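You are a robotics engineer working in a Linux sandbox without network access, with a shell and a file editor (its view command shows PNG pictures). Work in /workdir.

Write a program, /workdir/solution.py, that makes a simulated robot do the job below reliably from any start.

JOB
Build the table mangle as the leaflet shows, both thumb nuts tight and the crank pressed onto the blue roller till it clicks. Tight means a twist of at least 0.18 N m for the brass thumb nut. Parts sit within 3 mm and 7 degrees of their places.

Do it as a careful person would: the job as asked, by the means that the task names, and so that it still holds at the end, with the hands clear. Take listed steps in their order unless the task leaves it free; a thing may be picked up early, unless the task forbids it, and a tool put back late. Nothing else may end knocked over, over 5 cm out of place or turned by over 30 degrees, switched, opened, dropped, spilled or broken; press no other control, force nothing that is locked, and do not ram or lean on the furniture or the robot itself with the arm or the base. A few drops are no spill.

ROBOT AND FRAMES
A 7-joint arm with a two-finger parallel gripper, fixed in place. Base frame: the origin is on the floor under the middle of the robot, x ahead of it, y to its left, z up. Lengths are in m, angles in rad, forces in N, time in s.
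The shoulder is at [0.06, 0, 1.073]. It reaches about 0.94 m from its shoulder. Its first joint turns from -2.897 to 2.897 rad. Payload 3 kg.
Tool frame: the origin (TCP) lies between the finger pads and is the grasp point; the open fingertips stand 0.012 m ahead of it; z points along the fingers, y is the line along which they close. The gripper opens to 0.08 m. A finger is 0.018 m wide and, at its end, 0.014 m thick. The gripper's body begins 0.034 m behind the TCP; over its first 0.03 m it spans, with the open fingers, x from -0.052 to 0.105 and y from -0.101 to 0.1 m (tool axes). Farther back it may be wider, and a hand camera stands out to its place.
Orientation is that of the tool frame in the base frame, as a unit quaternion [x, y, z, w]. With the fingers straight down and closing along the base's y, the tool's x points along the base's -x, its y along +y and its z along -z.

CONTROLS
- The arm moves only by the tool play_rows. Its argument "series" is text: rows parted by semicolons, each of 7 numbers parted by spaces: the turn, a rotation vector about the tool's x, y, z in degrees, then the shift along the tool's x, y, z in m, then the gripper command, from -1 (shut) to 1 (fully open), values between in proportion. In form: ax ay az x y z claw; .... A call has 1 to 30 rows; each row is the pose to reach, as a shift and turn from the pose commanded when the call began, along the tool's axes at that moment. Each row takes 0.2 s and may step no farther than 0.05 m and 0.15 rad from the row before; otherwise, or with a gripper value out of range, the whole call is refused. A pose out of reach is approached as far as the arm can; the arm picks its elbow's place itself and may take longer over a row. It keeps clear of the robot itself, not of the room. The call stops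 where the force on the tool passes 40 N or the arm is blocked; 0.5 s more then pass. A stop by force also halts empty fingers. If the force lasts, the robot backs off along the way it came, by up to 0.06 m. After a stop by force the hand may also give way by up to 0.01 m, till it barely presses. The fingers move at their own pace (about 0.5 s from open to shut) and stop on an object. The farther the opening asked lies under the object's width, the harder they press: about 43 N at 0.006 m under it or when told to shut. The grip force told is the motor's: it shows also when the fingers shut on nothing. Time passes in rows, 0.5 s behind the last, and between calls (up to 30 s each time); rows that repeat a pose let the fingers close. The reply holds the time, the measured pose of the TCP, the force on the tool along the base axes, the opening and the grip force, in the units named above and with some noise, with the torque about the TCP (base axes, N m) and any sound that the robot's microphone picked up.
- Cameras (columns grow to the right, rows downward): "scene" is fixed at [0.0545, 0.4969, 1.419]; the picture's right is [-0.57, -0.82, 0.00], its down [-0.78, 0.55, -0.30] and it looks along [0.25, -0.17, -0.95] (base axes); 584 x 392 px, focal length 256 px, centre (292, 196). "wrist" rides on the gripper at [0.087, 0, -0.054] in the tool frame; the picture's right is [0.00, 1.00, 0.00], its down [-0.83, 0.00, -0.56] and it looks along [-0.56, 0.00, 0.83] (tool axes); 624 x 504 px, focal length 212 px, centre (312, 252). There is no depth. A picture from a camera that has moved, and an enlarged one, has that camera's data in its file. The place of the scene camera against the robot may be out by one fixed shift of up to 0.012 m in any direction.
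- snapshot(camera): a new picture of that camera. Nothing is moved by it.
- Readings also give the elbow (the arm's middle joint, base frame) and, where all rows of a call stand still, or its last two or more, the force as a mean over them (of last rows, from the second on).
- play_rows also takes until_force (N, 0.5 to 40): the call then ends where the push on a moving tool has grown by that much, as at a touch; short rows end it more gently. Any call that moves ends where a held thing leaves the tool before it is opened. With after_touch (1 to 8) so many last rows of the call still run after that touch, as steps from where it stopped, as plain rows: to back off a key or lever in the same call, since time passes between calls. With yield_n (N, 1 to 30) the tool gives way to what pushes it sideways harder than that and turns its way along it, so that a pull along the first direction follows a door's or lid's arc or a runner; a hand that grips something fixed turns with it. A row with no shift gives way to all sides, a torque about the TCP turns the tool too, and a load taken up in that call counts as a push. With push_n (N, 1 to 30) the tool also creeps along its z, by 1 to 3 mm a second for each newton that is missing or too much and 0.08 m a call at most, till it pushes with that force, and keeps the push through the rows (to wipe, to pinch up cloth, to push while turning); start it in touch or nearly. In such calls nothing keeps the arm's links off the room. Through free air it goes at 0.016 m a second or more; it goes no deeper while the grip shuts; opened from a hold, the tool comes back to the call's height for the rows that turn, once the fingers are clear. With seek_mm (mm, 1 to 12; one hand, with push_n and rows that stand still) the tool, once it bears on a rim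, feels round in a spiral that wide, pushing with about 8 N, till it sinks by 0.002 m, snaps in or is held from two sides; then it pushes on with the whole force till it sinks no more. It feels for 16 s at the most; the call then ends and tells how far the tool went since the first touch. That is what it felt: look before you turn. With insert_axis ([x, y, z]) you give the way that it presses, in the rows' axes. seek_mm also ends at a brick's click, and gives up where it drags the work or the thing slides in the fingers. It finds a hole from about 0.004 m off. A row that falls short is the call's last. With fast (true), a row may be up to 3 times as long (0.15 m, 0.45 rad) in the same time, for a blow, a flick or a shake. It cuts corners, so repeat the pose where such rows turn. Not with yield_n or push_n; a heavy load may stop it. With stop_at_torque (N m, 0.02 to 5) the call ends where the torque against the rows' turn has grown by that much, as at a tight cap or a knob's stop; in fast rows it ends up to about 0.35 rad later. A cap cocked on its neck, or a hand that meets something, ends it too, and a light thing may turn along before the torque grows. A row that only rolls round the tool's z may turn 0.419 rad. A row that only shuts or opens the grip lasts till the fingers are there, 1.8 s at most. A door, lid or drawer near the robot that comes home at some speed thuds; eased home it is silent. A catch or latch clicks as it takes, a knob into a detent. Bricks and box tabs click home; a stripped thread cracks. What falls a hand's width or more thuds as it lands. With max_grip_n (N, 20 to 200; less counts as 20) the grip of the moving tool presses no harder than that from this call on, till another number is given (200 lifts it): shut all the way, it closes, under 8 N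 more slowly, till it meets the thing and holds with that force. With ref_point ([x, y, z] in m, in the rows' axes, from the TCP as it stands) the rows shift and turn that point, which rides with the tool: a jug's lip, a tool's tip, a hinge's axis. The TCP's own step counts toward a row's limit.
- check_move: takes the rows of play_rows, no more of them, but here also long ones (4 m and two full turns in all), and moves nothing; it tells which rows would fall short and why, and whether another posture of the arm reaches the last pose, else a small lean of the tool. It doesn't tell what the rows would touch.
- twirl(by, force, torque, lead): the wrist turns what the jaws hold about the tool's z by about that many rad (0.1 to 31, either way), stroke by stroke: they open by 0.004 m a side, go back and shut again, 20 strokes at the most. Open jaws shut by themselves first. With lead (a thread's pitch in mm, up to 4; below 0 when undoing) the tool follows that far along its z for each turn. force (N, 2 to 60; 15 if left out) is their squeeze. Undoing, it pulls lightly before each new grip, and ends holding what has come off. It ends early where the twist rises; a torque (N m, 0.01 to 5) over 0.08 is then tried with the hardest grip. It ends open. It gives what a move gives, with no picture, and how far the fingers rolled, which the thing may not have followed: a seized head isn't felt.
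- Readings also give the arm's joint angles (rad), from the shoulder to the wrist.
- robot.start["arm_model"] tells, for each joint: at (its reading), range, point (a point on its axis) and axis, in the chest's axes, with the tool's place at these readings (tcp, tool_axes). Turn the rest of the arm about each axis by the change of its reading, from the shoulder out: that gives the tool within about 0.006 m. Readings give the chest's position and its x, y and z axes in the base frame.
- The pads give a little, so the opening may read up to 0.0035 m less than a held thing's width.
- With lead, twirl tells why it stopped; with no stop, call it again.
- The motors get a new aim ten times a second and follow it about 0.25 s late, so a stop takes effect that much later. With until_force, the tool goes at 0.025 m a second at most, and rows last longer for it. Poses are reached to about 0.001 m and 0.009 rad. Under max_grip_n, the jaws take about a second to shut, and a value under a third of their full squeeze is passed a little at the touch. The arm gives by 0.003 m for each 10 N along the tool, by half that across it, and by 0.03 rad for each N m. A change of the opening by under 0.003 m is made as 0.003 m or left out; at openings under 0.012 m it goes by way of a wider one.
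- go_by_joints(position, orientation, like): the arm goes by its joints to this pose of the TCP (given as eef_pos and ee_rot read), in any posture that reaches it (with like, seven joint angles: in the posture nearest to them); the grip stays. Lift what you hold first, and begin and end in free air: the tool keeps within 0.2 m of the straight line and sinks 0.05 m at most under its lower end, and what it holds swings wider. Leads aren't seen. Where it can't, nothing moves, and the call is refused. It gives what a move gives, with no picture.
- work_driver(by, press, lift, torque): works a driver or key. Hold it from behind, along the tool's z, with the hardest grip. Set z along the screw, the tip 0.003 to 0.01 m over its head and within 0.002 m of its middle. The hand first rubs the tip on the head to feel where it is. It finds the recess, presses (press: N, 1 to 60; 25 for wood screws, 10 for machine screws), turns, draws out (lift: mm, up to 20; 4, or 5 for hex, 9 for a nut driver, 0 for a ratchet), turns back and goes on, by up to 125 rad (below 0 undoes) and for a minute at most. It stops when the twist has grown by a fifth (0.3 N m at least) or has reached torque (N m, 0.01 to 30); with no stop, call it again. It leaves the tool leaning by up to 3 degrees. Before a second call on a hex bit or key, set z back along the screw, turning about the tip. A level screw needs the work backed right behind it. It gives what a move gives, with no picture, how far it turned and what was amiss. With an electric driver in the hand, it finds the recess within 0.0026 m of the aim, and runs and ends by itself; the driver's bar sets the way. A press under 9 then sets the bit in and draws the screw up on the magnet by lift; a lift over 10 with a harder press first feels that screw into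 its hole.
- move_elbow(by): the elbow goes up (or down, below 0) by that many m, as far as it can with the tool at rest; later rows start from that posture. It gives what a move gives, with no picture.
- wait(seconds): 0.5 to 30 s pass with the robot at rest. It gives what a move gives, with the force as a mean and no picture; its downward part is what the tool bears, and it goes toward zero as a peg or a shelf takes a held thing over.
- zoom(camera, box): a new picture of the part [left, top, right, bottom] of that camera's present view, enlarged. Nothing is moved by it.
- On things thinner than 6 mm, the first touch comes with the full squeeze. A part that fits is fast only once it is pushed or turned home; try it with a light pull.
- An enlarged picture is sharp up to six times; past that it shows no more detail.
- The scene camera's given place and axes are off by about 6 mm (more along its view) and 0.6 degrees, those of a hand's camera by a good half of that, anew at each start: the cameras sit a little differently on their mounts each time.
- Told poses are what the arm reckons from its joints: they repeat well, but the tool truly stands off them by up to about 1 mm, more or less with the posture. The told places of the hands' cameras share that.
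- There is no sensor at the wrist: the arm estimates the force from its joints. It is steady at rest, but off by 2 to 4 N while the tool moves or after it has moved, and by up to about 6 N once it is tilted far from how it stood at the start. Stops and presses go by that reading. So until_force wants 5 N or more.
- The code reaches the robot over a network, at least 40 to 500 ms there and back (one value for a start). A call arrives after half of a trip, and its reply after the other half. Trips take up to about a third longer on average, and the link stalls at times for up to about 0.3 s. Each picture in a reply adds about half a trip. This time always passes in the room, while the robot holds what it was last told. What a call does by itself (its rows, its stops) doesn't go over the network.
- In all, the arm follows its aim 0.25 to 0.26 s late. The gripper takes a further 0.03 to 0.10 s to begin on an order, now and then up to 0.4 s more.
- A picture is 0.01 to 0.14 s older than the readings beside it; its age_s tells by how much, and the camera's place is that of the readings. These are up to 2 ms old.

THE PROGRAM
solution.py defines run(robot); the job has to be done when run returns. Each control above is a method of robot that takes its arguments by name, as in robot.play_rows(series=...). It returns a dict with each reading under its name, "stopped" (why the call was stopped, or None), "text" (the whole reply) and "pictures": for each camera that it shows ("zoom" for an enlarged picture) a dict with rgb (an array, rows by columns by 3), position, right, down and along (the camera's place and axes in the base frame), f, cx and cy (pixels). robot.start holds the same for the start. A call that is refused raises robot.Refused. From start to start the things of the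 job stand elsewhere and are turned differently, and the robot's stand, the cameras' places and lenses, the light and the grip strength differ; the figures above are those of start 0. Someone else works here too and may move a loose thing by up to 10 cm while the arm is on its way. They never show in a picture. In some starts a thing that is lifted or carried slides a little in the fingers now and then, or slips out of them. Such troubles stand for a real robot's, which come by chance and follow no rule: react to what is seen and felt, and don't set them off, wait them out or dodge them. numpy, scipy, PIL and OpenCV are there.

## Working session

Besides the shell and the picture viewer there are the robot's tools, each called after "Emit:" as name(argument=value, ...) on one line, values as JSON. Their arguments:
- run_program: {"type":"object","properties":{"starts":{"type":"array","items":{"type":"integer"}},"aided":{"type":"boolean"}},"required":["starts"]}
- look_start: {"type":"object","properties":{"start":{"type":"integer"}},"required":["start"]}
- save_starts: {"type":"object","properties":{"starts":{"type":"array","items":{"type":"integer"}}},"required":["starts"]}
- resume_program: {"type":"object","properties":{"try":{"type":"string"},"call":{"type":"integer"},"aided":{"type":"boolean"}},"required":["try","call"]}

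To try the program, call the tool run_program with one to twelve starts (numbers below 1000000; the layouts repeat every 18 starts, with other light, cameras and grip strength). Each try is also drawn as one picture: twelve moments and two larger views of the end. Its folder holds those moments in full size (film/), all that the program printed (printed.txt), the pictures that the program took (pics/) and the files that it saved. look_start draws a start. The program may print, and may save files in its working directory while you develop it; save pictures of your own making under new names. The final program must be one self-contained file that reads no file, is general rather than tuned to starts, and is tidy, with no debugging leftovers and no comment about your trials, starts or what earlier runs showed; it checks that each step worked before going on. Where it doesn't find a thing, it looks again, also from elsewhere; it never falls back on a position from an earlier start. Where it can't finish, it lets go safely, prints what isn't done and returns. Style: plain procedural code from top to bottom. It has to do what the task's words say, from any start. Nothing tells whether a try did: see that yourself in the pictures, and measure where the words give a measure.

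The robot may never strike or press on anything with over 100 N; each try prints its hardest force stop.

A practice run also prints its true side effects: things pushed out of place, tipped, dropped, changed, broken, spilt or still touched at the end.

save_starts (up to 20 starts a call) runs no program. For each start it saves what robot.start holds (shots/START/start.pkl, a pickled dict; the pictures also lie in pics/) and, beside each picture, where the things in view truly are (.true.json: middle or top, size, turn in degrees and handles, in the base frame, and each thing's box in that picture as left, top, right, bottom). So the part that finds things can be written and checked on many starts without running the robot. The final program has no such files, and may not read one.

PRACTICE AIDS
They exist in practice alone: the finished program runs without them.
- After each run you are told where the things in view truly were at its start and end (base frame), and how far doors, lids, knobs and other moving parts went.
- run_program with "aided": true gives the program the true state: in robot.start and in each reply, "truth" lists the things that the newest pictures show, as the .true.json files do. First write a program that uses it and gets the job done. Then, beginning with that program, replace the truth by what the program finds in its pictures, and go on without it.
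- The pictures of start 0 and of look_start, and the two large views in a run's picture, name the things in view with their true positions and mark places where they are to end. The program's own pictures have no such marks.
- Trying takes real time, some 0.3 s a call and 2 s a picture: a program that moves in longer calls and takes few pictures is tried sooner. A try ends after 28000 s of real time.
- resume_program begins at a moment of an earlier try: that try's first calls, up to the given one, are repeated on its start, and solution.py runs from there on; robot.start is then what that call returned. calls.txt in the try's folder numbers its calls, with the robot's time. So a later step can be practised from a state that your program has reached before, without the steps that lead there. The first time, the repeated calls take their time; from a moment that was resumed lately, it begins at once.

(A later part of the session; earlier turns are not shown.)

```bash
cd /workdir; cat src/50_find.py src/55_room.py
```

```text
# ---------------------------------------------------------------- finding the loose parts

SMALL = "brass bearing", "black bearing", "thumb nut", "spring"
LARGE = "feed shelf", "gutter", "top bar", "plain roller", "blue roller"
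ODD_LEAD = 0.06
YAWS = {"thumb nut": (0, 15), "brass bearing": range(0, 180, 12), "black bearing": range(0, 180, 12),
        "crank": range(0, 360, 8), "blue roller": range(0, 360, 4)}
TOPPLED = {"feed shelf": (74.4, -74.4, 180), "top bar": (141, -141, 180), "gutter": (180,)}


def on_board(points):
    """Points in millimetres on the work board, counted from where the frame stood at first."""
    return apply(inv(state.board), points) / MM


def middle_of(name):
    return SHAPES[name]["span"].mean(0)


def within(points, T, span):
    flat = apply(inv(T), points)[..., :2] / MM
    return ((flat > span[:, 0]) & (flat < span[:, 1])).all(-1)


def ground_at(points, doubt=0):
    """The height of the table, the board or the frame's base under the points, or within doubt millimetres of them."""
    on_base = within(points, state.frame, BASE_SPAN + [-doubt, doubt])
    on_wood = within(points, state.board, BOARD_SPAN + [-2 * doubt, 2 * doubt])
    return state.board[2, 3] + (BASE_HEIGHT * on_base - BOARD_HEIGHT * ~on_wood) * MM


def resting(name, T, spot):
    """The part, turned like T, let down with its middle over a spot."""
    T = pose(spot - T[:3, :3] @ middle_of(name), T[:3, :3])
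    corners = apply(T, SHAPES[name]["corners"])
    return pose([0, 0, (ground_at(corners) - corners[:, 2]).max()]) @ T


def usual_turns(name):
    """The turns in which a part lies flat; on a second search also those in which it lies when it has toppled."""
    if name == "spring":
        return [np.eye(4)] + [turn(Z, yaw) @ turn(Y, 90) for yaw in range(0, 180, 10)]
    rolls = (0, 180) if name == "crank" else (0, *TOPPLED.get(name, ())) if state.surveys > 1 else (0,)
    return [turn(Z, yaw) @ turn(X, roll) for roll in rolls for yaw in YAWS.get(name, range(0, 180, 4))]


def all_turns(name):
    """Turns that cover every way in which a part can lie; a long one does not stand on end."""
    if name.endswith("roller"):
        return [T @ turn(Y, pitch) for T in usual_turns(name) for pitch in (-16, -8, 0, 8, 16)]
    ups = [turn(Y, np.degrees(np.arccos(1 - 2 * k / 170))) @ turn(Z, 137.508 * k) for k in np.arange(170) + 0.5]
    if name in ("thumb nut", "spring"):
        return [inv(up) for up in ups if name != "spring" or up[2, 2] > -0.1]
    ups = [up for up in ups if (up[2, 1] >= 0 or name == "crank") and (name not in LARGE or abs(up[2, 0]) < 0.5)]
    return [turn(Z, yaw) @ up for up in ups for yaw in range(0, 360, 6 if name in LARGE else 15)]


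def board_colour(view):
    pixels = project(view, apply(state.board, box(range(-390, 460, 15), range(-265, -60, 15), (0,)) * MM))
    return np.median(sample(view.soft, pixels[inside(view, pixels)][None])[0], axis=0)


def tinted(name, pixels):
    """Which pixels have the part's colour, going by the board's grey."""
    r, g, b = np.moveaxis(pixels / state.grey, -1, 0)
    warm, light = (r - b) / (r + b + 0.3), (r + g + b) / 3
    red = (r > 1.5 * g) & (np.abs(g - b) < 0.35 * (r - g))
    grey, yellow = np.abs(warm) < 0.13, ((warm > 0.13) | (warm > 0.03) & (light > 1.6)) & ~red
    black = grey & (light < 0.9)
    return {"gutter": grey, "spring": grey & (light > 0.3), "top bar": red, "blue roller": warm < -0.13, "black bearing": black,
            "crank": yellow | black}.get(name, yellow)


def colour_share(name, views, T, screens):
    """How much of the part, so far as it shows, has its colour."""
    points, hits = apply(T, SHAPES[name]["filling"]), [np.zeros(3)]
    for view in views:
        pixels = project(view, points)
        shows = inside(view, pixels) & ~hidden(points, view.camera[:3, 3], [*view.screens, *screens])
        hits.append(tinted(name, sample(view.soft, pixels[None])[0, shows]))
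    return min(1, np.concatenate(hits).mean() / 0.8)


def widened(mask, pixels):
    size = 2 * int(round(pixels)) + 1
    return cv2.dilate(mask.astype(np.uint8), cv2.getStructuringElement(cv2.MORPH_ELLIPSE, (size, size))) > 0


def scale_of(view):
    """Pixels for each millimetre on the board."""
    return view.f * MM / (view.camera[2, 3] - state.board[2, 3])


def board_places(view):
    """For each pixel, the x and y at which it shows the board."""
    pixels = np.dstack(np.meshgrid(*map(np.arange, view.rgb.shape[1::-1]))) + 0.5
    return on_board(rays_to_height(view, pixels, state.board[2, 3]))[..., :2]


def standing_out(view):
    """The pixels that are unlike what lies along the board from them, and also unlike what lies across it."""
    corner = np.array([-560, -340, 0])
    grid = corner + 2 * np.dstack(np.meshgrid(np.arange(570), np.arange(250), [0]))
    flat = np.log(sample(view.soft, project(view, apply(state.board, grid * MM))) + 25)
    unlike = [np.linalg.norm(flat - median_filter(flat, size), axis=2) for size in ((1, 61, 1), (61, 1, 1))]
    return sample(np.minimum(*unlike), (board_places(view) - corner[:2]) / 2 + 0.5) > 0.3


def stray_pixels(view, things):
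    """The pixels of the work area that stand out or show a sharp edge, and that no known thing accounts for."""
    x, y = np.moveaxis(board_places(view), -1, 0)
    inward = np.minimum(np.minimum(x - BOARD_SPAN[0, 0], BOARD_SPAN[0, 1] - x),
                        np.minimum(y - BOARD_SPAN[1, 0], BOARD_SPAN[1, 1] - y))
    known = np.zeros(x.shape, bool)
    above_base = {"solids": FRAME["solids"][1:]}
    for shape, T in [(above_base, state.frame), (HOLDERS, state.board), (BASKETS, state.board), *state.leaflet,
                     *view.screens, *things]:
        known |= silhouette(view, shape, T) > 0
    columns, rows = edge_points(FRAME, state.frame, view, ())[1].astype(int).T
    known[rows, columns] = True
    detail = np.linalg.norm(view.soft - cv2.GaussianBlur(view.soft, (0, 0), 1.2), axis=2)
    sharp = (detail > 0.06 * (view.soft.mean(2) + 25)) & (np.abs(inward - 2) > 10) & (y > -300)
    shaded = widened(known | silhouette(view, FRAME, state.frame), 9 * scale_of(view))
    work_area = (np.abs(x - 10) < 550) & (y > -312) & (y < 130)
    return work_area & (sharp & ~widened(known, 3.5 * scale_of(view)) | view.odd & ~shaded)


def over_board(view, mask):
    """The pixels of a mask as points just over the board."""
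    return rays_to_height(view, np.argwhere(mask)[:, ::-1] + 0.5, state.board[2, 3] + 8 * MM)


def coils_in(view):
    """The view with nothing left in it but the patches that are finely striped all over, as a spring is."""
    if "coils" not in vars(view):
        mm = scale_of(view)
        fine = cv2.GaussianBlur(view.rgb.mean(2), (0, 0), max(0.6, 0.25 * mm))
        coarse = cv2.GaussianBlur(fine, (0, 0), max(1.8, 0.75 * mm))
        striped = widened(np.abs(fine - coarse) > 0.045 * (coarse + 25), mm)
        patches = np.float32(widened(~widened(~striped, 5 * mm), 4 * mm)[..., None] * state.grey)
        view.coils = SimpleNamespace(**{**vars(view), "rgb": patches, "soft": cv2.GaussianBlur(patches, (0, 0), 1)})
    return view.coils


def coil_match(T, view, taken):
    """How well a spring's outline and the striped patch round it cover one another, but for the pixels taken."""
    outline = silhouette(view, COIL_OUTLINE, T) > 0
    near = cv2.distanceTransform(np.uint8(~outline), cv2.DIST_L2, 3) < 5 * scale_of(view)
    patch = view.rgb.any(2) & near & (outline | ~taken)
    return (outline & patch).sum() / max(1, (outline | patch).sum())


def refine_spring(guesses, views, screens):
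    """A spring's coils offer edges everywhere, so it is fitted to its striped patch."""
    views = [coils_in(view) for view in views]
    taken = [widened(sum(silhouette(view, *screen) for screen in screens), scale_of(view)) for view in views]
    fits = [fit(COIL_OUTLINE, T, views, trust((6, 6, 0.03), (0.02, 0.02, 8)), (4, 3, 3, 3), screens)[0] for T in guesses]
    shares = [np.mean([coil_match(T, *seen) for seen in zip(views, taken)]) for T in fits]
    return fits[np.argmax(shares)], np.interp(max(shares), (0.35, 0.95), (0, 1)), 1


def refine(name, guesses, views, screens):
    """The best of the guesses, drawn onto the views, with the share of its edges and colour that they bear out."""
    if not guesses:
        return None, 0, 0
    if name == "spring":
        return refine_spring(guesses, views, screens)
    shape, level = SHAPES[name], trust((6, 6, 0.3), (0.1, 0.1, 8))
    reaches = np.array([3, 2.5, 2, 1.5, 1, 0.7]) * (2.2 if name in LARGE else 1.5 if name == "crank" else 1)
    T, share, _ = best_fit(shape, guesses, views, level, reaches, screens)
    if name in LARGE:
        guesses = [T] + [slid for _, slid in search(shape, [T], views[0], 1.5, 45, 1, tinted(name, views[0].soft))]
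        T, share, _ = best_fit(shape, guesses, views, level, reaches[2:], screens)
    leaning = best_fit(shape, [T, *guesses], views, trust((6, 6, 3), 3 if name in LARGE else 8), reaches, screens)
    if leaning[1] > share + ODD_LEAD:
        T, share, _ = leaning
    return T, share, colour_share(name, views, T, screens)


def guess_near(name, turns, spot, window, view, keep, lift=0):
    guesses = [raised(resting(name, T, spot), lift) for T in turns]
    shape, view = (COIL_OUTLINE, coils_in(view)) if name == "spring" else (SHAPES[name], view)
    return search(shape, guesses, view, 1 if name in SMALL else 2, window, keep, tinted(name, view.soft))


def large_parts(views, names, things):
    """The best match in the views for each of the named large parts, if it is good enough."""
    hunches = {name: [] for name in names}
    for view in views:
        points = over_board(view, stray_pixels(view, things))
        cells, counts = np.unique(np.round(points[:, :2] / 0.09), axis=0, return_counts=True)
        for x, y in cells[counts > 25 * scale_of(view) ** 2] * 0.09:
            for name in names:
                found = guess_near(name, usual_turns(name), np.array([x, y, state.board[2, 3]]), 50, view, 2)
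                hunches[name] += [(score, T, view) for score, T in found]
    matches = []
    for name in names:
        for _, T, view in sorted(hunches[name], key=lambda hunch: -hunch[0])[:8]:
            spot = apply(T, middle_of(name))
            others = [other for other in views if other is not view and inside(other, project(other, spot), 30)]
            T, edges, colour = refine(name, [T], [view] + others, things)
            shown = max(inside(v, project(v, apply(T, SHAPES[name]["p"]))).mean() for v in views)
            matches.append((edges * colour * shown, name, T))
    found = {}
    for score, name, T in sorted(matches, key=lambda match: -match[0]):
        others = [(FRAME, state.frame), *things, *placed(found.values())]
        if score > 0.4 and name not in found and least_room(SHAPES[name], T, others) > -4:
            log('   large %s %.2f' % (name, score), on_board(apply(T, middle_of(name))).round())  # dev
            found[name] = Part(name, T)
    return list(found.values())


def spot_of(view, mask):
    """Where a patch of pixels lies, its length and how much of it has the colour of each kind of part."""
    (x, y), sides, _ = cv2.minAreaRect(np.float32(over_board(view, mask)[:, :2] / MM))
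    place = np.array([x * MM, y * MM, ground_at(np.array([x * MM, y * MM, 0])) + 8 * MM])
    return SimpleNamespace(place=place, length=max(sides), breadth=min(sides), area=mask.sum() / scale_of(view) ** 2,
                           tints={name: tinted(name, view.soft[mask]).mean() for name in SHAPES})


def pieces_of(view, mask):
    """A patch of pixels, and where it is long enough for several small parts, also its pieces."""
    whole = spot_of(view, mask)
    count = min(4, int(whole.length / 25))
    if count < 2:
        return [whole]
    labels = np.full(mask.shape, -1)
    labels[mask] = kmeans2(over_board(view, mask), count, minit="++", seed=0)[1]
    pieces = [spot_of(view, labels == k) for k in np.unique(labels[mask])]
    for piece in pieces:
        piece.area /= 2
    return [whole] + pieces


def stray_spots(views, things):
    """The spots where something lies that is not among the known things; the plainest and those by the board first."""
    found = []
    for view in views:
        stray = stray_pixels(view, things)
        count, labels = cv2.connectedComponents(widened(stray, 4.5 * scale_of(view)).astype(np.uint8))
        patches = (stray & (labels == k) for k in range(1, count))
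        found += [spot for mask in patches if mask.sum() > 20 * scale_of(view) ** 2 for spot in pieces_of(view, mask)]
    spots = []
    for spot in sorted(found, key=lambda spot: -spot.area):
        if spot.breadth > 7 and all(np.linalg.norm(spot.place - other.place) > 16 * MM for other in spots):
            spots.append(spot)
    return sorted(spots, key=lambda spot: not within(spot.place, state.board, BOARD_SPAN + [[-40, 40], [-40, 10]]))

# ---------------------------------------------------------------- room for the hand, and ways through it

AMPLE = 30


def clearance(shape, T, other, place):
    """Millimetres between two shapes (a little less near corners), up to AMPLE; below zero they overlap."""
    least = AMPLE
    to_other = inv(place) @ T
    for moved, fixed, between in (shape, other, to_other), (other, shape, inv(to_other)):
        low, high = fixed["span"] + [[-AMPLE * MM], [AMPLE * MM]]
        corners = apply(between, moved["box"])
        if (corners.min(0) > high).any() or (corners.max(0) < low).any():
            return AMPLE
        points = apply(between, moved["skin"])
        points = points[((points > low) & (points < high)).all(1)]
        if len(points):
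            least = min(least, -depth_in(fixed, points).max() / MM)
    return least


def ground():
    """The board, the table, the walls at its ends and what stands behind the board."""
    return [(shape, state.board) for shape in (BOARD, TABLE, BASKETS, *WALLS)] + state.leaflet


def placed(parts):
    return [(SHAPES[part.name], part.T) for part in parts]


def standing(but=None):
    """The parts, the frame and the board's holders, as (shape, pose)."""
    return placed(part for part in state.built + state.loose if part is not but) + [
        (FRAME, state.frame), (HOLDERS, state.board)]


def least_room(shape, T, things):
    return min([AMPLE] + [clearance(shape, T, *thing) for thing in things])


def hand_room(tool, opening, but=None):
    """The hand's least clearance. The fingers may come close to the ground and to the part named,
    and their own clearance counts double, as their place is well known."""
    return min(least_room(PALM, tool, ground() + standing()),
               2 * least_room(hand_shapes(round(opening))[1], tool, standing(but)))


def room_above(tool):
    """The palm's least clearance on its way down to a pose from high above."""
    return min(least_room(PALM, raised(tool, mm), ground() + standing()) for mm in range(25, 150, 25))


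def free_room(tool):
    """The least clearance of the hand and of what it holds."""
    things = ground() + standing()
    moving = [(PALM, tool), (hand_shapes(round(max(state.width, state.opening)))[1], tool)]
    if state.held:
        moving.append((SHAPES[state.held.name], tool @ state.held.T))
    return min(least_room(shape, T, things) for shape, T in moving)


def in_reach(*tools):
    return reach_margins(tools)[1].min() > 0.08


def arm_follows(path):
    return follows(path, state.joints, min(0.04, joint_margin(state.joints) - 0.02))


def raise_elbow():
    """The elbow drifts aside as the arm goes to and fro; this brings it up again."""
    upright, margin = elbow_up(state.tool)
    sunk = np.diff(arm_chain([state.joints, upright[0]])[2][:, 3, 2])[0]
    if sunk > 0.012 and margin[0] > 0.1 and abs(state.joints[4]) < 1.5:
        note(state.robot.move_elbow(by=float(sunk)))
        log('elbow %.3f' % sunk, state.joints, g6(state.tool, state.aim))  # dev


def glide(goal):
    """Goes straight to a pose, well above everything."""
    for path in crossings(state.aim, goal):
        if arm_follows(path):
            return follow(path)
    raise Trouble("the arm cannot get to a pose")


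def keeps_clear(start, path, room):
    return all(free_room(T) >= room for A, B in zip([start] + path, path) for T in line(A, B, 20, 8))


def way_to(goal, then=()):
    """The lowest way to a pose that keeps clear of everything: up, across and down, or straight where it is near.
    It has to leave the arm in a posture in which it can then go on through some further poses."""
    onward = [T for A, B in zip([goal, *then], then) for T in line(A, B, 15)]
    at_start, at_goal, aloft = (min(18, min(map(free_room, poses)) - 1.5)
                                for poses in ([state.aim], [goal], [raised(state.aim, 300), raised(goal, 300)]))
    mm, degrees = distance(state.aim, goal)
    straight = line(state.aim, goal, 15)
    if mm < 90 and degrees < 20 and arm_follows(straight + onward):
        if keeps_clear(state.aim, straight, min(at_start, at_goal)):
            return straight
    lowest = max(state.aim[2, 3], goal[2, 3])
    for z in lowest, *np.arange(lowest + 0.02, max(lowest + 0.07, state.board[2, 3] + 0.36), 0.02):
        start, end = at_height(state.aim, z), at_height(goal, z)
        up, down = line(state.aim, start, 30), line(end, goal, 25)
        for across in crossings(start, end):
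            if arm_follows(up + across + down + onward):
                if not keeps_clear(start, across, aloft):
                    break
                free = keeps_clear(state.aim, up, min(at_start, 1.5)) and keeps_clear(end, down, min(at_goal, 4))
                return up + across + down if free else None
    return None


def easy_poses(near):
    """Upright poses of the tool, in the direction of a pose from the shoulder, at which the arm has much play."""
    out = pose(state.shoulder) @ turn(Z, heading(near[:3, 3] - state.shoulder))
    return [at_height(out @ shift(mm), state.board[2, 3] + height * MM) @ pointing_down(yaw)
            for height, mm in ((130, 450), (220, 500), (290, 440)) for yaw in (180, 90, -90)]


def stepping_stones(goal):
    """The easy poses from which the arm gets to a pose."""
    stones = easy_poses(goal)
    for easy, joints in zip(stones, elbow_up(stones)[0]):
        end = at_height(goal, max(easy[2, 3], goal[2, 3]))
        room = min(18, least_room(PALM, end, ground()) - 1.5)
        if any(follows(across + line(end, goal, 25), joints, 0.1)
               and all(least_room(PALM, T, ground()) > room for T in across) for across in crossings(easy, end)):
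            yield easy


def approachable(tool):
    """Whether the hand can come down to a pose; where it leans far, the arm may have no way into that posture."""
    return room_above(tool) > 6 and (tilt_of(-tool[:3, 2]) < 20 or next(stepping_stones(tool), None) is not None)


def swing_over(goal):
    """Goes by the joints to a pose over the goal, in the posture that suits it best; tells whether there was room."""
    least = min(25, free_room(state.aim) - 1.5)
    for height, roll in product((290, 230, 170, 110), (0, -2, 2)):
        over = at_height(goal, max(goal[2, 3], state.board[2, 3] + height * MM))
        (joints,), (margin,) = elbow_up(goal, roll)
        joints, on_the_way = track(line(goal, over, 25), joints)
        swing = arm_chain(np.linspace(state.joints, joints, 30))[0]
        if min(margin, on_the_way) > 0.06 and all(free_room(T) > least for T in swing[1:]):
            reply = note(state.robot.go_by_joints(position=over[:3, 3].tolist(), like=joints.tolist(),
                                                  orientation=Rotation.from_matrix(over[:3, :3]).as_quat().tolist()))
            log('SWING', joints, state.joints, g6(state.tool, over))  # dev
            state.aim = state.tool
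            check_hold(reply)
            return True
    return False


def way_out():
    """A short way out of a corner: to where the joints have more play and the hand more room and height."""
    upright = Rotation.align_vectors([-Z], [state.aim[:3, 2]])[0].as_rotvec()
    room, best, most = min(8, free_room(state.aim) - 1.5), [], -np.inf
    for x, y, z, share, yaw in product((-35, 0, 35), (-35, 0, 35), (0, 15, 40), (0, 0.4), (-0.45, 0, 0.45)):
        path = line(state.aim, nudge(state.aim, np.r_[x * MM, y * MM, z * MM, share * upright + yaw * Z]), 15)
        joints, least = track(path, state.joints)
        if path and least > min(0.03, joint_margin(state.joints) - 0.02):
            gain = 100 * min(joint_margin(joints), 0.4) + min(free_room(path[-1]), 25) + z / 5
            if gain > most and keeps_clear(state.aim, path, room):
                best, most = path, gain
    log('WAY OUT', len(best), most)  # dev
    return best


def travel(goal, then=()):
    """Goes to a pose; where the arm cannot get there at once, by way of an easier one or by its joints."""
    tried = []
    for attempt in range(8):
        if free_room(state.aim) > 6:
            raise_elbow()
        if (way := way_to(goal, then)) is not None:
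            return follow(way)
        tried.append(state.aim)
        log('DETOUR', state.joints, on_board(state.aim[:3, 3]), on_board(goal[:3, 3]), free_room(goal)); checkpoint()  # dev
        if attempt % 2 == 0 or not swing_over(goal):
            stones = chain(stepping_stones(goal), easy_poses(state.aim))
            ways = (way_to(easy) for easy in stones
                    if free_room(easy) > 18 and all(max(distance(easy, T)) > 5 for T in tried))
            follow(next((way for way in ways if way), None) or way_out())
    raise Trouble("no clear way was found")


def carry_to(goal, then):
    """Carries the held part low over the board till it is in front of its place, and lifts it only there."""
    front = pose(state.frame[:3, 1] * (-130 * MM - apply(inv(state.frame), goal[:3, 3])[1])) @ goal
    low = at_height(front, state.aim[2, 3] + 10 * MM)
    if goal[2, 3] > low[2, 3] + 60 * MM and distance(low, state.aim)[0] > 80 and free_room(low) > 20:
        follow(way_to(low, [front, goal, *then]) or [])
    travel(goal, then)


def draw_back():
    """Leaves a tight place by the way that the hand came in."""
    if state.way_back is not None:
        (way, start), state.way_back = state.way_back, None
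        move(pose(way * max(0, (start - state.aim)[:3, 3] @ way)) @ state.aim, step=10)


def back_out(mm):
    """Draws the open hand back along its fingers."""
    state.way_back = -state.aim[:3, 2], state.aim @ shift(z=-mm)
    draw_back()
```

```bash
cd /workdir; cat src/60_look.py src/65_survey.py
```

```text
# ---------------------------------------------------------------- looking

def pointing_down(yaw, tilt=0):
    """Fingers down, the camera's side toward the heading yaw; a tilt above zero lifts the camera's side."""
    return turn(Z, yaw) @ turn(X, 180) @ turn(Y, tilt)


def extent(name, T):
    return apply(T, SHAPES[name]["box"])


def some_points(part):
    skin = SHAPES[part.name]["skin"]
    return apply(part.T, skin[::1 + len(skin) // 40])


def in_sight(points, tool, but=None):
    """The share of the points that nothing hides from the hand's camera."""
    return 1 - hidden(points, (tool @ CAMERA)[:3, 3], standing(but)[:-1]).mean()


def look_at(spot, radius, part=None, unlike=None, needed=True):
    """Two pictures of a spot's surroundings, from two places a little apart that show most of the part there.
    Unlike is a view from whose side they are not to be taken. Unless they are needed, there may be none."""
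    points = spot + box((-radius, radius), (-radius, radius), (-8, 12)) * MM
    targets = some_points(part) if part else spot + box((-8, 8), (-8, 8), (6,)) * MM
    options = []
    for height in np.array([0, 45, 110]) + max(140, 1.6 * radius):
        for slant in 22, 40:
            for yaw in range(0, 360, 30):
                eye = pose(spot) @ turn(Z, yaw) @ shift(height * np.tan(np.radians(slant)), 0, height)
                if unlike is None or unit(unlike.camera[:2, 3] - spot[:2]) @ eye[:2, 0] < 0.2:
                    pair = [eye @ shift(y=side * 0.28 * height) @ pointing_down(0) @ pose(-CAMERA[:3, 3]) for side in ENDS]
                    options.append(SimpleNamespace(cost=height + 3 * slant, pair=pair))
    joints, margins = elbow_up([option.pair for option in options])
    for option, q, margin in zip(options, joints[::2], margins.reshape(-1, 2).min(1)):
        option.cost += 25 * abs(q[6] - state.joints[6]) + 400 * max(0, 0.22 - margin) if margin > 0.08 else np.inf
    best, least = None, np.inf
    for option in sorted(options, key=lambda option: option.cost):
        if option.cost >= least:
            break
        cost = option.cost + 300 * sum(1 - in_sight(targets, tool, part) for tool in option.pair)
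        if cost < least and all(free_room(tool) > 22 and room_above(tool) > 10 for tool in option.pair):
            best, least = option, cost
    if best is None and needed:
        raise Trouble("there is no clear view of a part")
    views = []
    for tool in sorted(best.pair if best else [], key=lambda tool: distance(tool, state.aim)[0]):
        travel(tool)
        views.append(photo(points, 0))
    return views


def find_frame():
    """Looks down on the bench till the frame shows, then measures it and the camera's mount from three sides."""
    bench = bench_heading(state.robot.start["pictures"])
    for aside, out in (0, 440), (18, 390), (-18, 390), (0, 480), (40, 310), (-40, 310):
        above = pose(state.shoulder) @ turn(Z, bench + aside) @ shift(out, 0, 50) @ pointing_down(180, out / 20 - 12)
        glide(above)
        view = photo(apply(above, box((-900, 900), (-900, 900), (100,)) * MM))
        guesses = [T for _, T in search(ROUGH_FRAME, frame_guesses(view), view, 4, 50, 6)]
        if not guesses:
            continue
        rough, share, _ = best_fit(FRAME, guesses, [view], trust(30, (0.3, 0.3, 8)), (14, 12, 10, 8, 6, 6))
        log('overview', bench, aside, share)  # dev
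        if share > 0.6 and measure_frame(pose(rough[:3, 3]) @ turn(Z, heading(rough[:, 0]))):
            state.board, view.camera = state.frame, view.told @ state.mount
            return find_leaflet(view)
    raise Trouble("the mangle's frame was not found")


def measure_frame(rough):
    facing = heading(state.shoulder - rough[:3, 3])
    front = heading(-rough[:, 1])
    front += 180 * (np.cos(np.radians(front - facing)) < 0)
    frame_views, pad_views = [], []
    for side in 0, -70, 70:
        tool = pose(rough[:3, 3]) @ turn(Z, front) @ shift(15, 1.6 * side, 290) @ pointing_down(side)
        if not in_reach(tool):
            return False
        glide(tool)
        frame_views.append(photo(apply(rough, FRAME["corners"]), 8 if side else 22))
        if side:
            set_opening(70 if side < 0 else 30)
            pad_views.append(photo(apply(state.tool, hand_shapes(round(state.width))[0]["corners"]), 8))
            state.opening = FULL_OPENING
        else:
            guesses = [raised(rough, z) @ shift(y=-9) @ turn(Z, half + yaw) @ shift(y=9)
                       for z in range(-36, 37, 9) for half in (0, 180) for yaw in range(-6, 7, 2)]
            guesses = [T for _, T in search(ROUGH_FRAME, guesses, frame_views[0], 2, 30, 4)]
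            rough, share, _ = best_fit(FRAME, guesses, frame_views, trust(20, (1, 1, 5)), (6, 4, 3, 2, 1.5))
            if share < 0.6:
                return False
    state.frame = rough
    return calibrate(frame_views, pad_views) > 0.5


def find_leaflet(view):
    """Measures where the leaflet stands, for the hand to keep clear of it; looks again from elsewhere if need be."""
    guesses = [state.board @ shift(x, y, -BOARD_HEIGHT) @ turn(Z, yaw)
               for x in range(-140, 221, 40) for y in range(70, 211, 20) for yaw in range(-24, 25, 3)]
    for aside in 0, -130, 130, 0:
        found = [T for _, T in search(LEAFLET, guesses, view, 4, 16, 40)] or guesses[:1]
        T, share, _ = best_fit(LEAFLET, found, [view], trust((30, 30, 0.3), (0.1, 0.1, 8)), (14, 12, 10, 8, 6, 6),
                               [(FRAME, state.frame)])
        log('leaflet %.2f' % share, g6(T, state.frame), on_board(T[:3, 3]))  # dev
        if share > 0.7:
            state.leaflet = [(LEAFLET_STAND, T)]
            return
        glide(state.board @ shift(aside, -120, 330) @ pointing_down(-90, 10))
        view = photo(apply(state.board, box((-400, 450), (0, 300), (0, 260)) * MM))
    raise Trouble("the leaflet, which the hand has to keep clear of, was not found")


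def survey_views(aside):
    """Three overlapping pictures of the whole board from above; the camera stands aside by so many millimetres."""
    views = []
    for x in sorted((-270, 30, 320), reverse=bool(on_board(state.tool[:3, 3])[0] > 30)):
        tools = [state.board @ shift(x * inward + aside, y, 360) @ pointing_down(-90, tilt) @ pose(-CAMERA[:3, 3])
                 for inward, y, tilt in ((1, -160, 20), (1, -170, 10), (0.85, -190, 0), (0.7, -220, 0))]
        travel(next((tool for tool in tools if in_reach(tool)), tools[-1]))
        views.append(photo(apply(state.board, box((x - 225, x + 225), (-335, 110), (0,)) * MM), 0))
        views[-1].odd = standing_out(views[-1])
    return views

# ---------------------------------------------------------------- keeping track of the loose parts

def radius_of(name):
    return np.linalg.norm(np.diff(SHAPES[name]["span"], axis=0)) / 2 / MM


def centre_of(part):
    return apply(part.T, middle_of(part.name))


def lean_of(name, T):
    """Degrees by which a part leans out of the way that it usually lies."""
    if name.endswith("roller"):
        return abs(tilt_of(T[:3, 0]) - 90)
    lean = tilt_of(T[:3, 2])
    return min(lean, 180 - lean) if name in ("spring", "crank") else lean


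def lies_flat(part):
    lean = lean_of(part.name, part.T)
    return lean < 10 or part.name == "spring" and lean > 88


def right_way_up(name, T):
    """A spring is the same from both ends."""
    return T @ shift(z=24) @ turn(X, 180) if name == "spring" and T[2, 2] < 0 else T


def missing():
    """The names of the parts whose whereabouts are not known."""
    names = [step.name for step in STEPS]
    for part in state.built + state.loose + [state.held] * bool(state.held):
        names.remove(part.name)
    return names


def at_heights(name, T, view, heights):
    """Poses that look alike in a view: the part higher or lower on its line of sight."""
    ray = apply(T, middle_of(name)) - view.camera[:3, 3]
    return [pose(ray / ray[2] * mm * MM) @ T for mm in heights]


def plausible(part, views, but):
    """Whether a part could lie there: mostly in sight, not in another part and not sunk in the ground."""
    return (max(in_sight(some_points(part), view.tool, but) for view in views) > 0.5
            and least_room(SHAPES[part.name], part.T, ground()[:2] + standing(but)[:-1]) > -3.5)


def usual_guesses(name, spot, window, view):
    """Poses of a part that lies as it is wont to; a spring is tried a step lower and higher too."""
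    heights = (0, -BOARD_HEIGHT, BOARD_HEIGHT) if name == "spring" else (0,)
    return [T for _, guess in guess_near(name, usual_turns(name), spot, window, view, 4)
            for T in at_heights(name, guess, view, heights)]


def odd_guesses(name, spot, window, views):
    """Poses of a part that has tumbled, or leans on something."""
    lifts = (0, 14) if name in LARGE else (0,)
    return [T for view in views for lift in lifts
            for _, guess in guess_near(name, all_turns(name), spot, window, view, 5, lift)
            for T in at_heights(name, guess, view, (0, -4, 4, -8, 8))]


def best_match(names, spot, views, but=None):
    """Which of the named parts lies near a spot, and how, with the share of it that the views bear out."""
    best, most = None, 0.5
    for odd, name in product((False, True), names):
        window = 16 if but or name in SMALL else 40
        if not odd:
            guesses = usual_guesses(name, spot, window, views[0])
        elif most < (0.78 if name in SMALL else 0.62) or not lies_flat(best):
            guesses = odd_guesses(name, spot, window, views)
        else:
            continue
        T, edges, colour = refine(name, guesses + ([but.T] if but else []), views, standing(but))
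        if T is not None: log('   %s %s e%.2f c%.2f lean %.0f' % (name, odd, edges, colour, lean_of(name, T)), plausible(Part(name, T), views, but))  # dev
        lead = ODD_LEAD * (2 if name == "spring" else 1) if odd and best and lies_flat(best) else 0
        if edges * colour > most + lead and plausible(Part(name, T), views, but):
            best, most = Part(name, right_way_up(name, T)), edges * colour
    seen_log(best, most, spot, views)  # dev
    return best, most


def locate(part):
    """Measures how a loose part lies, from a second side if need be. Tells whether it is there, or else forgets it."""
    views = [None]
    for _ in range(2):
        views = look_at(centre_of(part), radius_of(part.name) + 10, part, views[0])
        match, score = best_match([part.name], centre_of(part), views, part)
        if score > 0.58:
            part.T = match.T
            return True
    state.loose.remove(part)
    return False


def frame_in(views, reaches, belief=trust((6, 6, 0.7), (0.1, 0.1, 3))):
    """The frame's pose as the views show it, and the share of its edges that they bear out."""
    return fit(FRAME, state.frame, views, belief, reaches, placed(state.built + state.loose))[:2]


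def follow_frame():
    """The frame stands loose on the board. Looks at the whole of it; if it has slid, so has all that is in it."""
    tools = [state.frame @ turn(Z, yaw) @ shift(15, 0, 290) @ pointing_down(0) for yaw in (-90, -150, -30, 90)]
    tool = next((tool for tool in tools if in_reach(tool)), tools[0])
    belief, screens = trust((20, 20, 0.5), (0.05, 0.05, 8)), placed(state.built + state.loose)
    if state.held:
        screens.append((SHAPES[state.held.name], tool @ state.held.T))
        eye = (tool @ CAMERA)[:3, 3]
        if len(seen_edges(FRAME, state.frame, eye, screens[-1:])) < 0.6 * len(seen_edges(FRAME, state.frame, eye)):
            return
    travel(tool)
    for margin in 12, 120:
        view = photo(apply(state.frame, FRAME["corners"]), margin)
        guesses = [state.frame @ turn(Z, yaw) for yaw in range(-margin // 4, margin // 4 + 1, 3)]
        guesses = [state.frame] + [T for _, T in search(ROUGH_FRAME, guesses, view, 2, margin, 3)]
        T, share, _ = best_fit(FRAME, guesses, [view], belief, (6, 4, 3, 2, 1.5, 1), screens)
        log('whole frame %.2f' % share, g6(inv(state.frame) @ T, np.eye(4))); show(view, FRAME, T)  # dev
        if share > 0.5:
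            break
    else:
        raise Trouble("the mangle's frame does not show where it stood")
    slid = at_height(pose(T[:3, 3]) @ turn(Z, heading(T[:, 0])), state.frame[2, 3]) @ inv(state.frame)
    ends = apply(state.frame, box((-UPRIGHT_X, UPRIGHT_X), (0,), (0,)) * MM)
    if np.abs(apply(slid, ends) - ends).max() > 1.5 * MM:
        log('FRAME MOVED %.2f' % share, g6(inv(state.board) @ slid @ state.frame, np.eye(4)))  # dev
        state.frame = slid @ state.frame
        for part in state.built:
            part.T = slid @ part.T


def still_there(part, views):
    views = sorted(views, key=lambda view: np.linalg.norm(project(view, centre_of(part)) - WRIST_SIZE / 2))[:1]
    T, edges, colour = refine(part.name, [part.T], views, standing(part))
    log('   still', part.name, '%.2f %.2f' % (edges, colour), '%.1f' % distance(T, part.T)[0])  # dev
    return edges * min(colour / 0.75, 1) > 0.4 and distance(T, part.T)[0] < 7


def look_into(spot, wanted):
    """Goes close to a spot, to see whether one of the wanted parts lies there."""
    names = [name for name in dict.fromkeys(wanted) if spot.tints[name] > (0.15 if name == "black bearing" else 0.24)]
    large = [name for name in names if name in LARGE and spot.length > 60]
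    small = [name for name in names if name not in LARGE]
    log('spot', on_board(spot.place).round(), 'len %.0f area %.0f' % (spot.length, spot.area), large, small)  # dev
    for names, radius in (large, 135), (small, 70 if "crank" in small else 36):
        views = names and look_at(spot.place, radius, needed=False)
        match, score = best_match(names, spot.place, views) if views else (None, 0)
        if match:
            return match, score
    return None, 0


def look_under(shelf, wanted):
    """Looks in from the side under the feed shelf, which can hide a small part."""
    names = [name for name in dict.fromkeys(wanted) if name in SMALL]
    views = names and look_at(apply(shelf.T, 8 * MM * Z), 55, needed=False)
    places = apply(shelf.T, box((-36, -12, 12, 36), (-12, 12), (8,)) * MM) if views else ()
    return max([(None, 0)] + [best_match(names, place, views) for place in places], key=lambda match: match[1])


def survey():
    """Looks over the whole board for the missing parts, each time from a little elsewhere,
    and goes close to whatever lies there unexplained."""
    state.opening = FULL_OPENING
    views = survey_views((0, -70, 70)[state.surveys % 3])
    state.surveys += 1
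    state.grey = np.median([board_colour(view) for view in views], axis=0)
    keep_views(views, 'wide')  # dev
    frame, share = frame_in(views[1:2], (9, 7, 5, 4, 3, 3))
    log('frame in survey %.2f' % share, g6(frame, state.frame))  # dev
    if share < 0.4 or distance(frame, state.frame)[0] > 4:
        follow_frame()
    state.loose = [part for part in state.loose if still_there(part, views)]
    for part in large_parts(views, [name for name in missing() if name in LARGE], placed(state.built + state.loose)):
        state.loose.append(part)
        if state.surveys > 1:
            locate(part)
    log('survey, large done; missing', missing())  # dev
    tried, doubtful = [], []
    while missing() and len(tried) < 24:
        spot = next((spot for spot in stray_spots(views, placed(state.built + state.loose))
                     if all(np.linalg.norm(spot.place - place) > 10 * MM for place in tried)), None)
        if spot is None:
            break
        tried.append(spot.place)
        match, score = look_into(spot, missing())
        if match:
            (state.loose if score > 0.68 else doubtful).append(match)
    for shelf in [part for part in state.loose if part.name == "feed shelf"]:
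        match, score = look_under(shelf, missing())
        if match:
            doubtful.insert(0 if score > 0.68 else len(doubtful), match)
    for match in doubtful:
        if match.name in missing() and least_room(SHAPES[match.name], match.T, placed(state.loose)) > -3:
            state.loose.append(match)
    state.unfound = missing()
    log('survey done; missing', missing())  # dev
```

```bash
cd /workdir; cat src/70_grip.py
```

```text
# ---------------------------------------------------------------- taking hold of parts and putting them down

HOVER = 38
STAND_OFF = 10


def around(count):
    return [turn(Z, 180 * k / count)[:3, 0] for k in range(count)]


def grip_spots(name):
    """Where a part can be gripped from above: (point, line of closing, width, tilts of the tool, cost)."""
    slight, wide = (0, 8, 16, -8, -16, 26), (0, 10, -10, 15, -15, 25, -25, -30, 35, 46)
    if name == "gutter":
        return ([((x, 0, 19.5), Y, 55.4, slight, abs(x) / 10) for x in (0, 20, -20, 39, -39, 47, -47)]
                + [((x, s * 26.5, 17), Y, 3, slight, 20) for s in ENDS for x in (0, 39, -39)]
                + [((s * 90.5, y, 17), X, 3, wide, 20 + abs(y) / 4) for s in ENDS for y in (0, 12, -12)])
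    if name.endswith("roller"):
        return [((x, 0, 0), Y, 38, slight, abs(x) / 5) for x in (0, 12, -12, 22, -22, 31, -31, 47, -47)]
    if name == "top bar":
        return ([((x, 0, 22.5), Y, 13.8, slight, abs(x) / 5) for x in (0, 12, -12, 22, -22, 31, -31)]
                + [((x, 0, 4), Y, 58, slight, 30 + abs(x) / 5) for x in (0, 40, -40)]
                + [((x, s * 24, 4), Z, 7.8, slight, 30 + abs(x) / 5) for s in ENDS for x in (0, 40, -40)])
    if name.endswith("bearing"):
        peg = [((0, 0, 28.7), X, 9, (0, 10, -10, 15, -15), 0)] if name == "black bearing" else []
        return peg + [((0, y, 7), X, 23, wide, abs(y)) for y in (0, 3, -3)] + [((0, 0, 7), Y, 27.8, wide, 12)]
    if name == "spring":
        return [((0, 0, z), axis, 17.2, wide, cost) for z, cost in ((21, 3), (18, 0), (12, 10)) for axis in around(8)]
    if name == "thumb nut":
        return [((0, 0, 10.5), turn(Z, 15)[:3, :3] @ axis, 25, wide, 0) for axis in around(6)]
    if name == "crank":
        return [((x, 0, 0), Y, 22, tilts, 5 - x + cost) for x in (1, 3, 5)
                for tilts, cost in (((-16, -22, -28), 0), ((0, 16, 22, 28), 25))] + [((48, 58, 0), Y, 18.7, wide, 60)]
    return ([((x, 0, 53), Y, 43.8, slight, abs(x) / 5) for x in (0, 30, -30)]
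            + [((s * 65, 0, 25), X, 16, wide, 20) for s in ENDS])


def squared_up(held, point, axis):
    """How a part lies in the hand once the jaws have closed on it along an axis through a point."""
    across = held[:3, :3] @ axis
    spot = apply(held, np.array(point) * MM)
    straight = Rotation.align_vectors([Y * np.sign(across[1])], [across])[0].as_matrix()
    return pose(spot * [1, 0, 1], straight) @ pose(-spot) @ held


def grip_at(part, tool, point, axis, width, cost, back=Z):
    return SimpleNamespace(tool=tool, point=point, axis=axis, width=width, cost=cost, back=back,
                           held=squared_up(inv(tool) @ part.T, point, axis))


def within_reach(grips):
    """Those grips that the arm reaches, the plainest first. A grip that has failed twice is left out."""
    if not grips:
        return []
    joints, margins = reach_margins([(grip.tool, raised(grip.tool, HOVER), pose(grip.back * HOVER * MM) @ grip.tool)
                                     for grip in grips])
    margins = margins.reshape(-1, 3).min(1)
    for grip, q, margin in zip(grips, joints[::3], margins):
        grip.cost += abs(q[6] - 0.8) + 30 * max(0, 0.2 - margin)
        alike = [T for T in state.failed if distance(grip.tool, T)[0] < 6 and abs(grip.tool[:3, 1] @ T[:3, 1]) > 0.95]
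        failures = sum(distance(grip.tool, T)[1] < 12 for T in alike)
        grip.cost += 30 * (len(alike) + failures) if margin > 0.08 and failures < 2 else np.inf
    return sorted((grip for grip in grips if grip.cost < np.inf), key=lambda grip: grip.cost)


def top_grips(part):
    """Ways to take a part from above as it lies. The hand may go some way with a slope of the line of closing,
    and may roll a little round a roller. The gutter is best measured with the camera over its nearer end."""
    grips = []
    for point, axis, width, tilts, cost in grip_spots(part.name):
        across = part.T[:3, :3] @ axis
        slope = 90 - tilt_of(across)
        rolls = (0, 4, -4) if part.name.endswith("roller") else {0, np.clip(slope, -20, 20) * (abs(slope) > 8)}
        if part.name == "spring":
            rolls, tilts = (0,) * int(abs(slope) < 12), (0,) if lean_of(part.name, part.T) < 5 and point[2] > 12 else tilts
        for roll, tilt, side in product(rolls, tilts, (90, -90)):
            if abs(slope - roll) < np.degrees(np.arcsin(min(0.55, 13 / width))):
                upright = pose(apply(part.T, np.array(point) * MM)) @ turn(np.cross(across, Z), roll)
                tool = upright @ pointing_down(heading(across) + side, tilt)
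                tips = apply(tool, hand_shapes(round(width + (24 if roll else 6)))[0]["corners"])
                rise = max(0, (ground_at(tips, 2) - tips[:, 2]).max() / MM + 2.3)
                awkward = cost + abs(tilt) / 4 + abs(roll) / 2 + abs(slope - roll) / 3 + 4 * max(0, rise - 10)
                if part.name == "gutter" and (part.T[:3, :3] @ point) @ tool[:3, 0] < 0:
                    awkward += 8
                grips.append(grip_at(part, raised(tool, rise), point, axis, width, awkward, upright[:3, 2]))
    return within_reach(grips)


def leg_grips(shelf):
    """Ways to take the feed shelf by a leg, from the side: in its place the rollers leave no room above it."""
    grips = []
    for side in TWO_WAYS:
        for end in ENDS:
            leg = side @ shift(end * 65, 0, 29)
            tool = leg @ turn(Z, end * 25) @ shift(y=-6) @ pointing_down(90, 62)
            grips.append(grip_at(shelf, shelf.T @ tool, leg[:3, 3] / MM, tool[:3, 1], 16, 0, -(shelf.T @ tool)[:3, 2]))
    return within_reach(grips)


def pick_room(part, grip):
    """Sets how far the jaws open for a grip, and gives the hand's clearance on the way in to it.
    A grip from which the part does not show well counts as tighter."""
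    tools = [pose(grip.back * mm * MM) @ grip.tool for mm in (0, 12, HOVER)]
    room, grip.opening = max((min(play, *(hand_room(tool, grip.width + 2 * play, part) for tool in tools)),
                              grip.width + 2 * play) for play in (7, 4))
    fingers = hand_shapes(round(grip.opening))[1]
    if room < 1 or min(least_room(fingers, tool, placed([part])) for tool in tools) < 0:
        return 0
    if least_room(hand_shapes(round(grip.width))[1], grip.tool, standing(part)) < 0.5 or not approachable(tools[-1]):
        return 0
    return max(min(room, 2), room - 8 * (1 - in_sight(some_points(part), grip.tool, part)))


def best_of(options, room_for, enough):
    """The option with the least cost, where each millimetre of room short of enough costs dearly."""
    best, least = None, np.inf
    for option in sorted(options, key=lambda option: option.cost):
        if option.cost >= least:
            break
        room = room_for(option)
        cost = option.cost + 6 * max(0, enough - room)
        if room > 1 and cost < least:
            best, least = option, cost
    return best


def seat_for(held, width, step, play=0.08):
    """The step's place, among its like turns, that leaves the hand most room and the joints some play; and that room."""
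    best = None, -1
    backs = [pose(-step.way * step.depth * share * MM) for share in (0, 0.5, 1)]
    backs += [pose((step.side * mm - step.way * STAND_OFF) * MM) @ backs[-1] for mm in (15, 30) if step.aside]
    tools = [[state.frame @ back @ seat @ inv(held) for back in backs] for seat in step.seats]
    joints, margins = reach_margins(tools)
    for seat, path, q, margin in zip(step.seats, tools, joints[::len(backs)], margins.reshape(-1, len(backs))):
        if margin.min() > play and tilt_of(-path[0][:3, 2]) < step.lean:
            room = min(hand_room(tool, width + 6) for tool in path)
            room = min(room, 12) * min(1, 0.5 + 2 * margin.min()) - 0.1 * abs(q[6] - 0.8)
            best = max(best, (seat, room), key=lambda option: option[1])
    return best


def plan_grip(part, step):
    """A grip in which the part can be put in its place."""
    def room_for(grip):
        room = pick_room(part, grip)
        return min(room + 4, seat_for(grip.held, grip.width, step)[1]) if room > 1.5 else 0

    if lean_of(part.name, part.T) > (5 if part.name in (*SMALL, "feed shelf") else 10):
        return None
    return best_of(leg_grips(part) if part.name == "feed shelf" else top_grips(part), room_for, 9)


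def way_down(name, held, width):
    """How to hold the tool to set a held part down on the origin, and what that costs: mainly the lean left over."""
    options = []
    for tilt, roll in product(range(-36, 65, 2), (0, 16, -16) if name == "top bar" else (0,)):
        tool = turn(X, roll) @ pointing_down(0, tilt)
        corners = apply(tool @ held, SHAPES[name]["corners"])
        tool = pose(-np.r_[apply(tool @ held, middle_of(name))[:2], corners[:, 2].min()]) @ tool
        fall = max(0, 1 - apply(tool, hand_shapes(round(width + 10))[1]["corners"])[:, 2].min() / MM,
                   3 - apply(tool, PALM["corners"])[:, 2].min() / MM)
        options.append((lean_of(name, tool @ held) + 4 * fall + abs(tilt) / 20, raised(tool, fall)))
    return min(options, key=lambda option: option[0])


def plan_shift(part):
    """A grip in which the part can be set down elsewhere, as upright as may be."""
    grips = top_grips(part)
    for grip in grips:
        grip.cost += 1.5 * way_down(part.name, grip.held, grip.width)[0]
    return best_of(grips, lambda grip: pick_room(part, grip), 4)


def check_again(part):
    """A last look from close by, unless a neighbour hides the part. Sets its pose right and tells by how much,
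    or forgets it where it is no longer there."""
    if in_sight(some_points(part), state.tool, part) < 0.5:
        return np.eye(4)
    view = photo(extent(part.name, part.T), 5)
    belief = trust((1.5, 1.5, 0.1 if part.name == "spring" else 0.7), (0.5, 0.5, 2))
    T, share, _ = fit(SHAPES[part.name], part.T, [view], belief, screens=standing(part))
    log('hover fit %.2f' % share, g6(T, part.T)); show(view, part.name, T)  # dev
    if share < 0.45 or distance(T, part.T)[0] > 4:
        state.loose.remove(part)
        raise Trouble("the %s is no longer where it was" % part.name)
    moved, part.T = T @ inv(part.T), T
    return moved


def look_in_hand():
    """Measures how the part lies between the fingers. Once seen there it is taken to stay so,
    unless the picture clearly shows that it has swung about the line of closing, or else that it has slid."""
    held = state.held
    doubt = trust(0.05, 0.1) if held.seen else trust((1, 1, 0.2), (0.2, 0.2, 1))
    view = photo(extent(held.name, state.tool @ held.T), 8)
    shape, screens = SHAPES[held.name], standing()
    free, reaches = trust((2, 0.2, 2), (0.6, 2, 0.6), view.tool), (3, 2, 1.5, 1, 0.7, 0.5)
    T, share, _ = fit(shape, view.tool @ held.T, [view], doubt, reaches[1:], screens)
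    guesses = [view.tool @ turn(Y, a) @ held.T for a in ((-3, -1.5, 1.5, 3) if held.seen else (0,))]
    if held.name == "black bearing" and held.width < 12:
        guesses += [view.tool @ held.T @ turn(Z, a) for a in (-16, -12, -8, -4, 4, 8, 12, 16)]
    swung = best_fit(shape, guesses, [view], doubt, reaches[1:], screens)
    log('swung %.2f/%.2f' % (share, swung[1]), g6(inv(view.tool) @ swung[0], held.T))  # dev
    if swung[1] > share + 0.06:
        T, share, _ = swung
    for along, down, swings in ((-3, 0, 3), (0, 3), (-8, 0, 8)), (range(-10, 11, 4), (0, 4, 8, 12), range(-60, 61, 10)):
        guesses = [view.tool @ shift(x, 0, z) @ turn(Y, a) @ held.T for x in along for z in down for a in swings]
        if len(guesses) > 20:
            guesses = sorted(guesses, key=lambda guess: -fit(shape, guess, [view], free, (3, 2))[1])[:8]
        slid = best_fit(shape, guesses, [view], free, reaches, screens)
        log('in hand %.2f/%.2f w %.1f' % (share, slid[1], state.width), g6(inv(view.tool) @ T, held.T), g6(inv(view.tool) @ slid[0], held.T))  # dev
        if slid[1] > share + 0.14:
            T, share, _ = slid
        if share > 0.55:
            break
    show(view, held.name, T)  # dev
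    if share < 0.35:
        raise Trouble("the %s does not lie in the hand as it should" % held.name)
    held.T, held.seen = inv(view.tool) @ T, True


def close_on(tool, back, width):
    """Feels the open hand in to a pose and shuts it on something of that width."""
    state.way_back = back, state.aim
    move(pose(back * (HOVER - 8) * MM) @ tool, step=15)
    left = feel(tool, -back, 8, HOVER)
    if left > 5:
        raise Trouble("the fingers met something on their way in")
    if state.reply["stopped"]:
        move(pose(back * 1.5 * MM) @ state.aim)
    opening = state.opening
    set_opening(0)
    log('gripped w %.1f of %.1f F' % (state.width, width), state.force.round(1), g6(state.tool, tool))  # dev
    if not -4 < state.width - width < 2.5:
        set_opening(opening)
        raise Trouble("the jaws did not close on the part as they should")


def pick(part, grip):
    log('grip', part.name, np.round(grip.point), grip.axis, 'tilt %.0f' % np.degrees(np.arcsin(grip.tool[2, 0])), grip.opening)  # dev
    state.opening = grip.opening
    state.failed.append(grip.tool)
    travel(pose(grip.back * HOVER * MM) @ grip.tool, [grip.tool, raised(grip.tool, 1.5 * HOVER)])
    close_on(check_again(part) @ grip.tool, grip.back, grip.width)
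    state.failed.clear()
    state.loose.remove(part)
    state.held = SimpleNamespace(name=part.name, width=grip.width, mishaps=0, seen=False,
                                 T=squared_up(inv(state.tool) @ part.T, grip.point, grip.axis))
    state.way_back = Z, raised(state.aim, HOVER)
    if in_sight(some_points(part), state.tool) > 0.7:
        look_in_hand()
    draw_back()


def let_go(play=3):
    """Opens the jaws a little; gives the part as it was left."""
    held, state.held = state.held, None
    part = Part(held.name, state.tool @ held.T)
    set_opening(held.width + 2 * play)
    return part


def levelled(name, T):
    """A part as it comes to rest on the board when it is let go in a pose."""
    T = right_way_up(name, T)
    up = T[:3, 2] * (np.sign(T[2, 2]) if name == "crank" else 1)
    R = Rotation.align_vectors([Z], [up])[0].as_matrix() if lean_of(name, T) < 45 else np.eye(3)
    return resting(name, pose(R=R) @ T, apply(T, middle_of(name)))


def free_places(held):
    """Tool poses that set the held part down on a free spot of the board, the handiest first."""
    drop = way_down(held.name, held.T, held.width)[1]
    spots = apply(state.board, box(range(-350, 420, 30), range(-240, 0, 30), (0,)) * MM)
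    taken = np.vstack([apply(T, shape["skin"][::5]) for shape, T in standing()])
    room = np.array([np.linalg.norm(taken[:, :2] - spot[:2], axis=1).min() / MM for spot in spots])
    tools = np.array([pose(spot) @ turn(Z, yaw) @ drop for spot in spots[room > 40] for yaw in range(0, 360, 30)])
    joints, margins = reach_margins(tools)
    costs = (np.linalg.norm(tools[:, :2, 3] - state.aim[:2, 3], axis=1) / MM / 8 + 5 * np.abs(joints[:, 6] - 0.8)
             - 100 * np.minimum(margins, 0.35) - np.repeat(np.minimum(room[room > 40], 40 + 1.3 * radius_of(held.name)), 12))
    return [tools[k] for k in np.argsort(costs) if margins[k] > 0.1]


def spot_for(held):
    """Where to set the held part down: if it can be, so that it can be taken to its place from there."""
    step = next(step for step in STEPS if step.name == held.name)
    hand = [PALM, hand_shapes(round(held.width + 10))[1]]
    fair = []
    for tool in free_places(held):
        part = Part(held.name, levelled(held.name, tool @ held.T))
        if (all(distance(tool, failed)[0] > 50 for failed in state.failed)
                and ground_at(extent(part.name, part.T)).min() == state.board[2, 3] and in_reach(raised(tool, 2 * HOVER))
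                and least_room(SHAPES[part.name], part.T, standing()) > 18
                and all(least_room(shape, tool, standing()) > 10 for shape in hand) and approachable(raised(tool, 20))
                and keeps_clear(raised(tool, 160), [raised(tool, 20)], 7)):
            state.loose.append(part)
            handy = lean_of(part.name, part.T) > 45 or plan_grip(part, step)
            state.loose.remove(part)
            if handy:
                return tool
            fair.append(tool)
            if len(fair) > 40:
                break
    if not fair:
        raise Trouble("there is no free spot for the %s" % held.name)
    return fair[0]


def set_down_at(tool):
    """Lowers the held part toward a pose of the tool till it stands, and leaves it there."""
    state.way_back = Z, state.aim
    feel(tool, -Z, 7, HOVER)
    part = let_go(5)
    state.loose.append(Part(part.name, levelled(part.name, part.T)))
    back_out(HOVER)


def put_down():
    tool = spot_for(state.held)
    log('put down', state.held.name, on_board(tool[:3, 3]), 'tilt %.0f' % np.degrees(np.arcsin(tool[2, 0])), 'lean %.0f' % lean_of(state.held.name, tool @ state.held.T))  # dev
    state.failed.append(tool)
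    travel(raised(tool, 20), [tool, tool @ shift(z=-HOVER)])
    state.failed.clear()
    set_down_at(tool)


def in_the_way(part):
    """A neighbour without which the part could be taken."""
    others = [other for other in state.loose if other is not part]
    for other in sorted(others, key=lambda other: np.linalg.norm(centre_of(other) - centre_of(part)))[:5]:
        state.loose.remove(other)
        grip = plan_shift(part)
        state.loose.append(other)
        if grip and plan_shift(other):
            return other
    raise Trouble("the hand cannot get at the %s" % part.name)


def fetch(step):
    """Finds a part for the step and takes it; one that lies badly, or is in the way, is first set down elsewhere."""
    for _ in range(6):
        if missing() != state.unfound or all(part.name != step.name for part in state.loose):
            survey()
        parts = [part for part in state.loose if part.name == step.name]
        if not parts:
            raise Trouble("no %s was found" % step.name)
        part = min(parts, key=lambda part: (lean_of(part.name, part.T) // 5, -on_board(centre_of(part))[0]))
        if not locate(part):
            continue
        if grip := plan_grip(part, step):
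            return pick(part, grip)
        if not (grip := plan_shift(part)):
            part = in_the_way(part)
            grip = locate(part) and plan_shift(part)
        if grip:
            pick(part, grip)
            put_down()
    raise Trouble("the %s could not be laid handy" % step.name)
```

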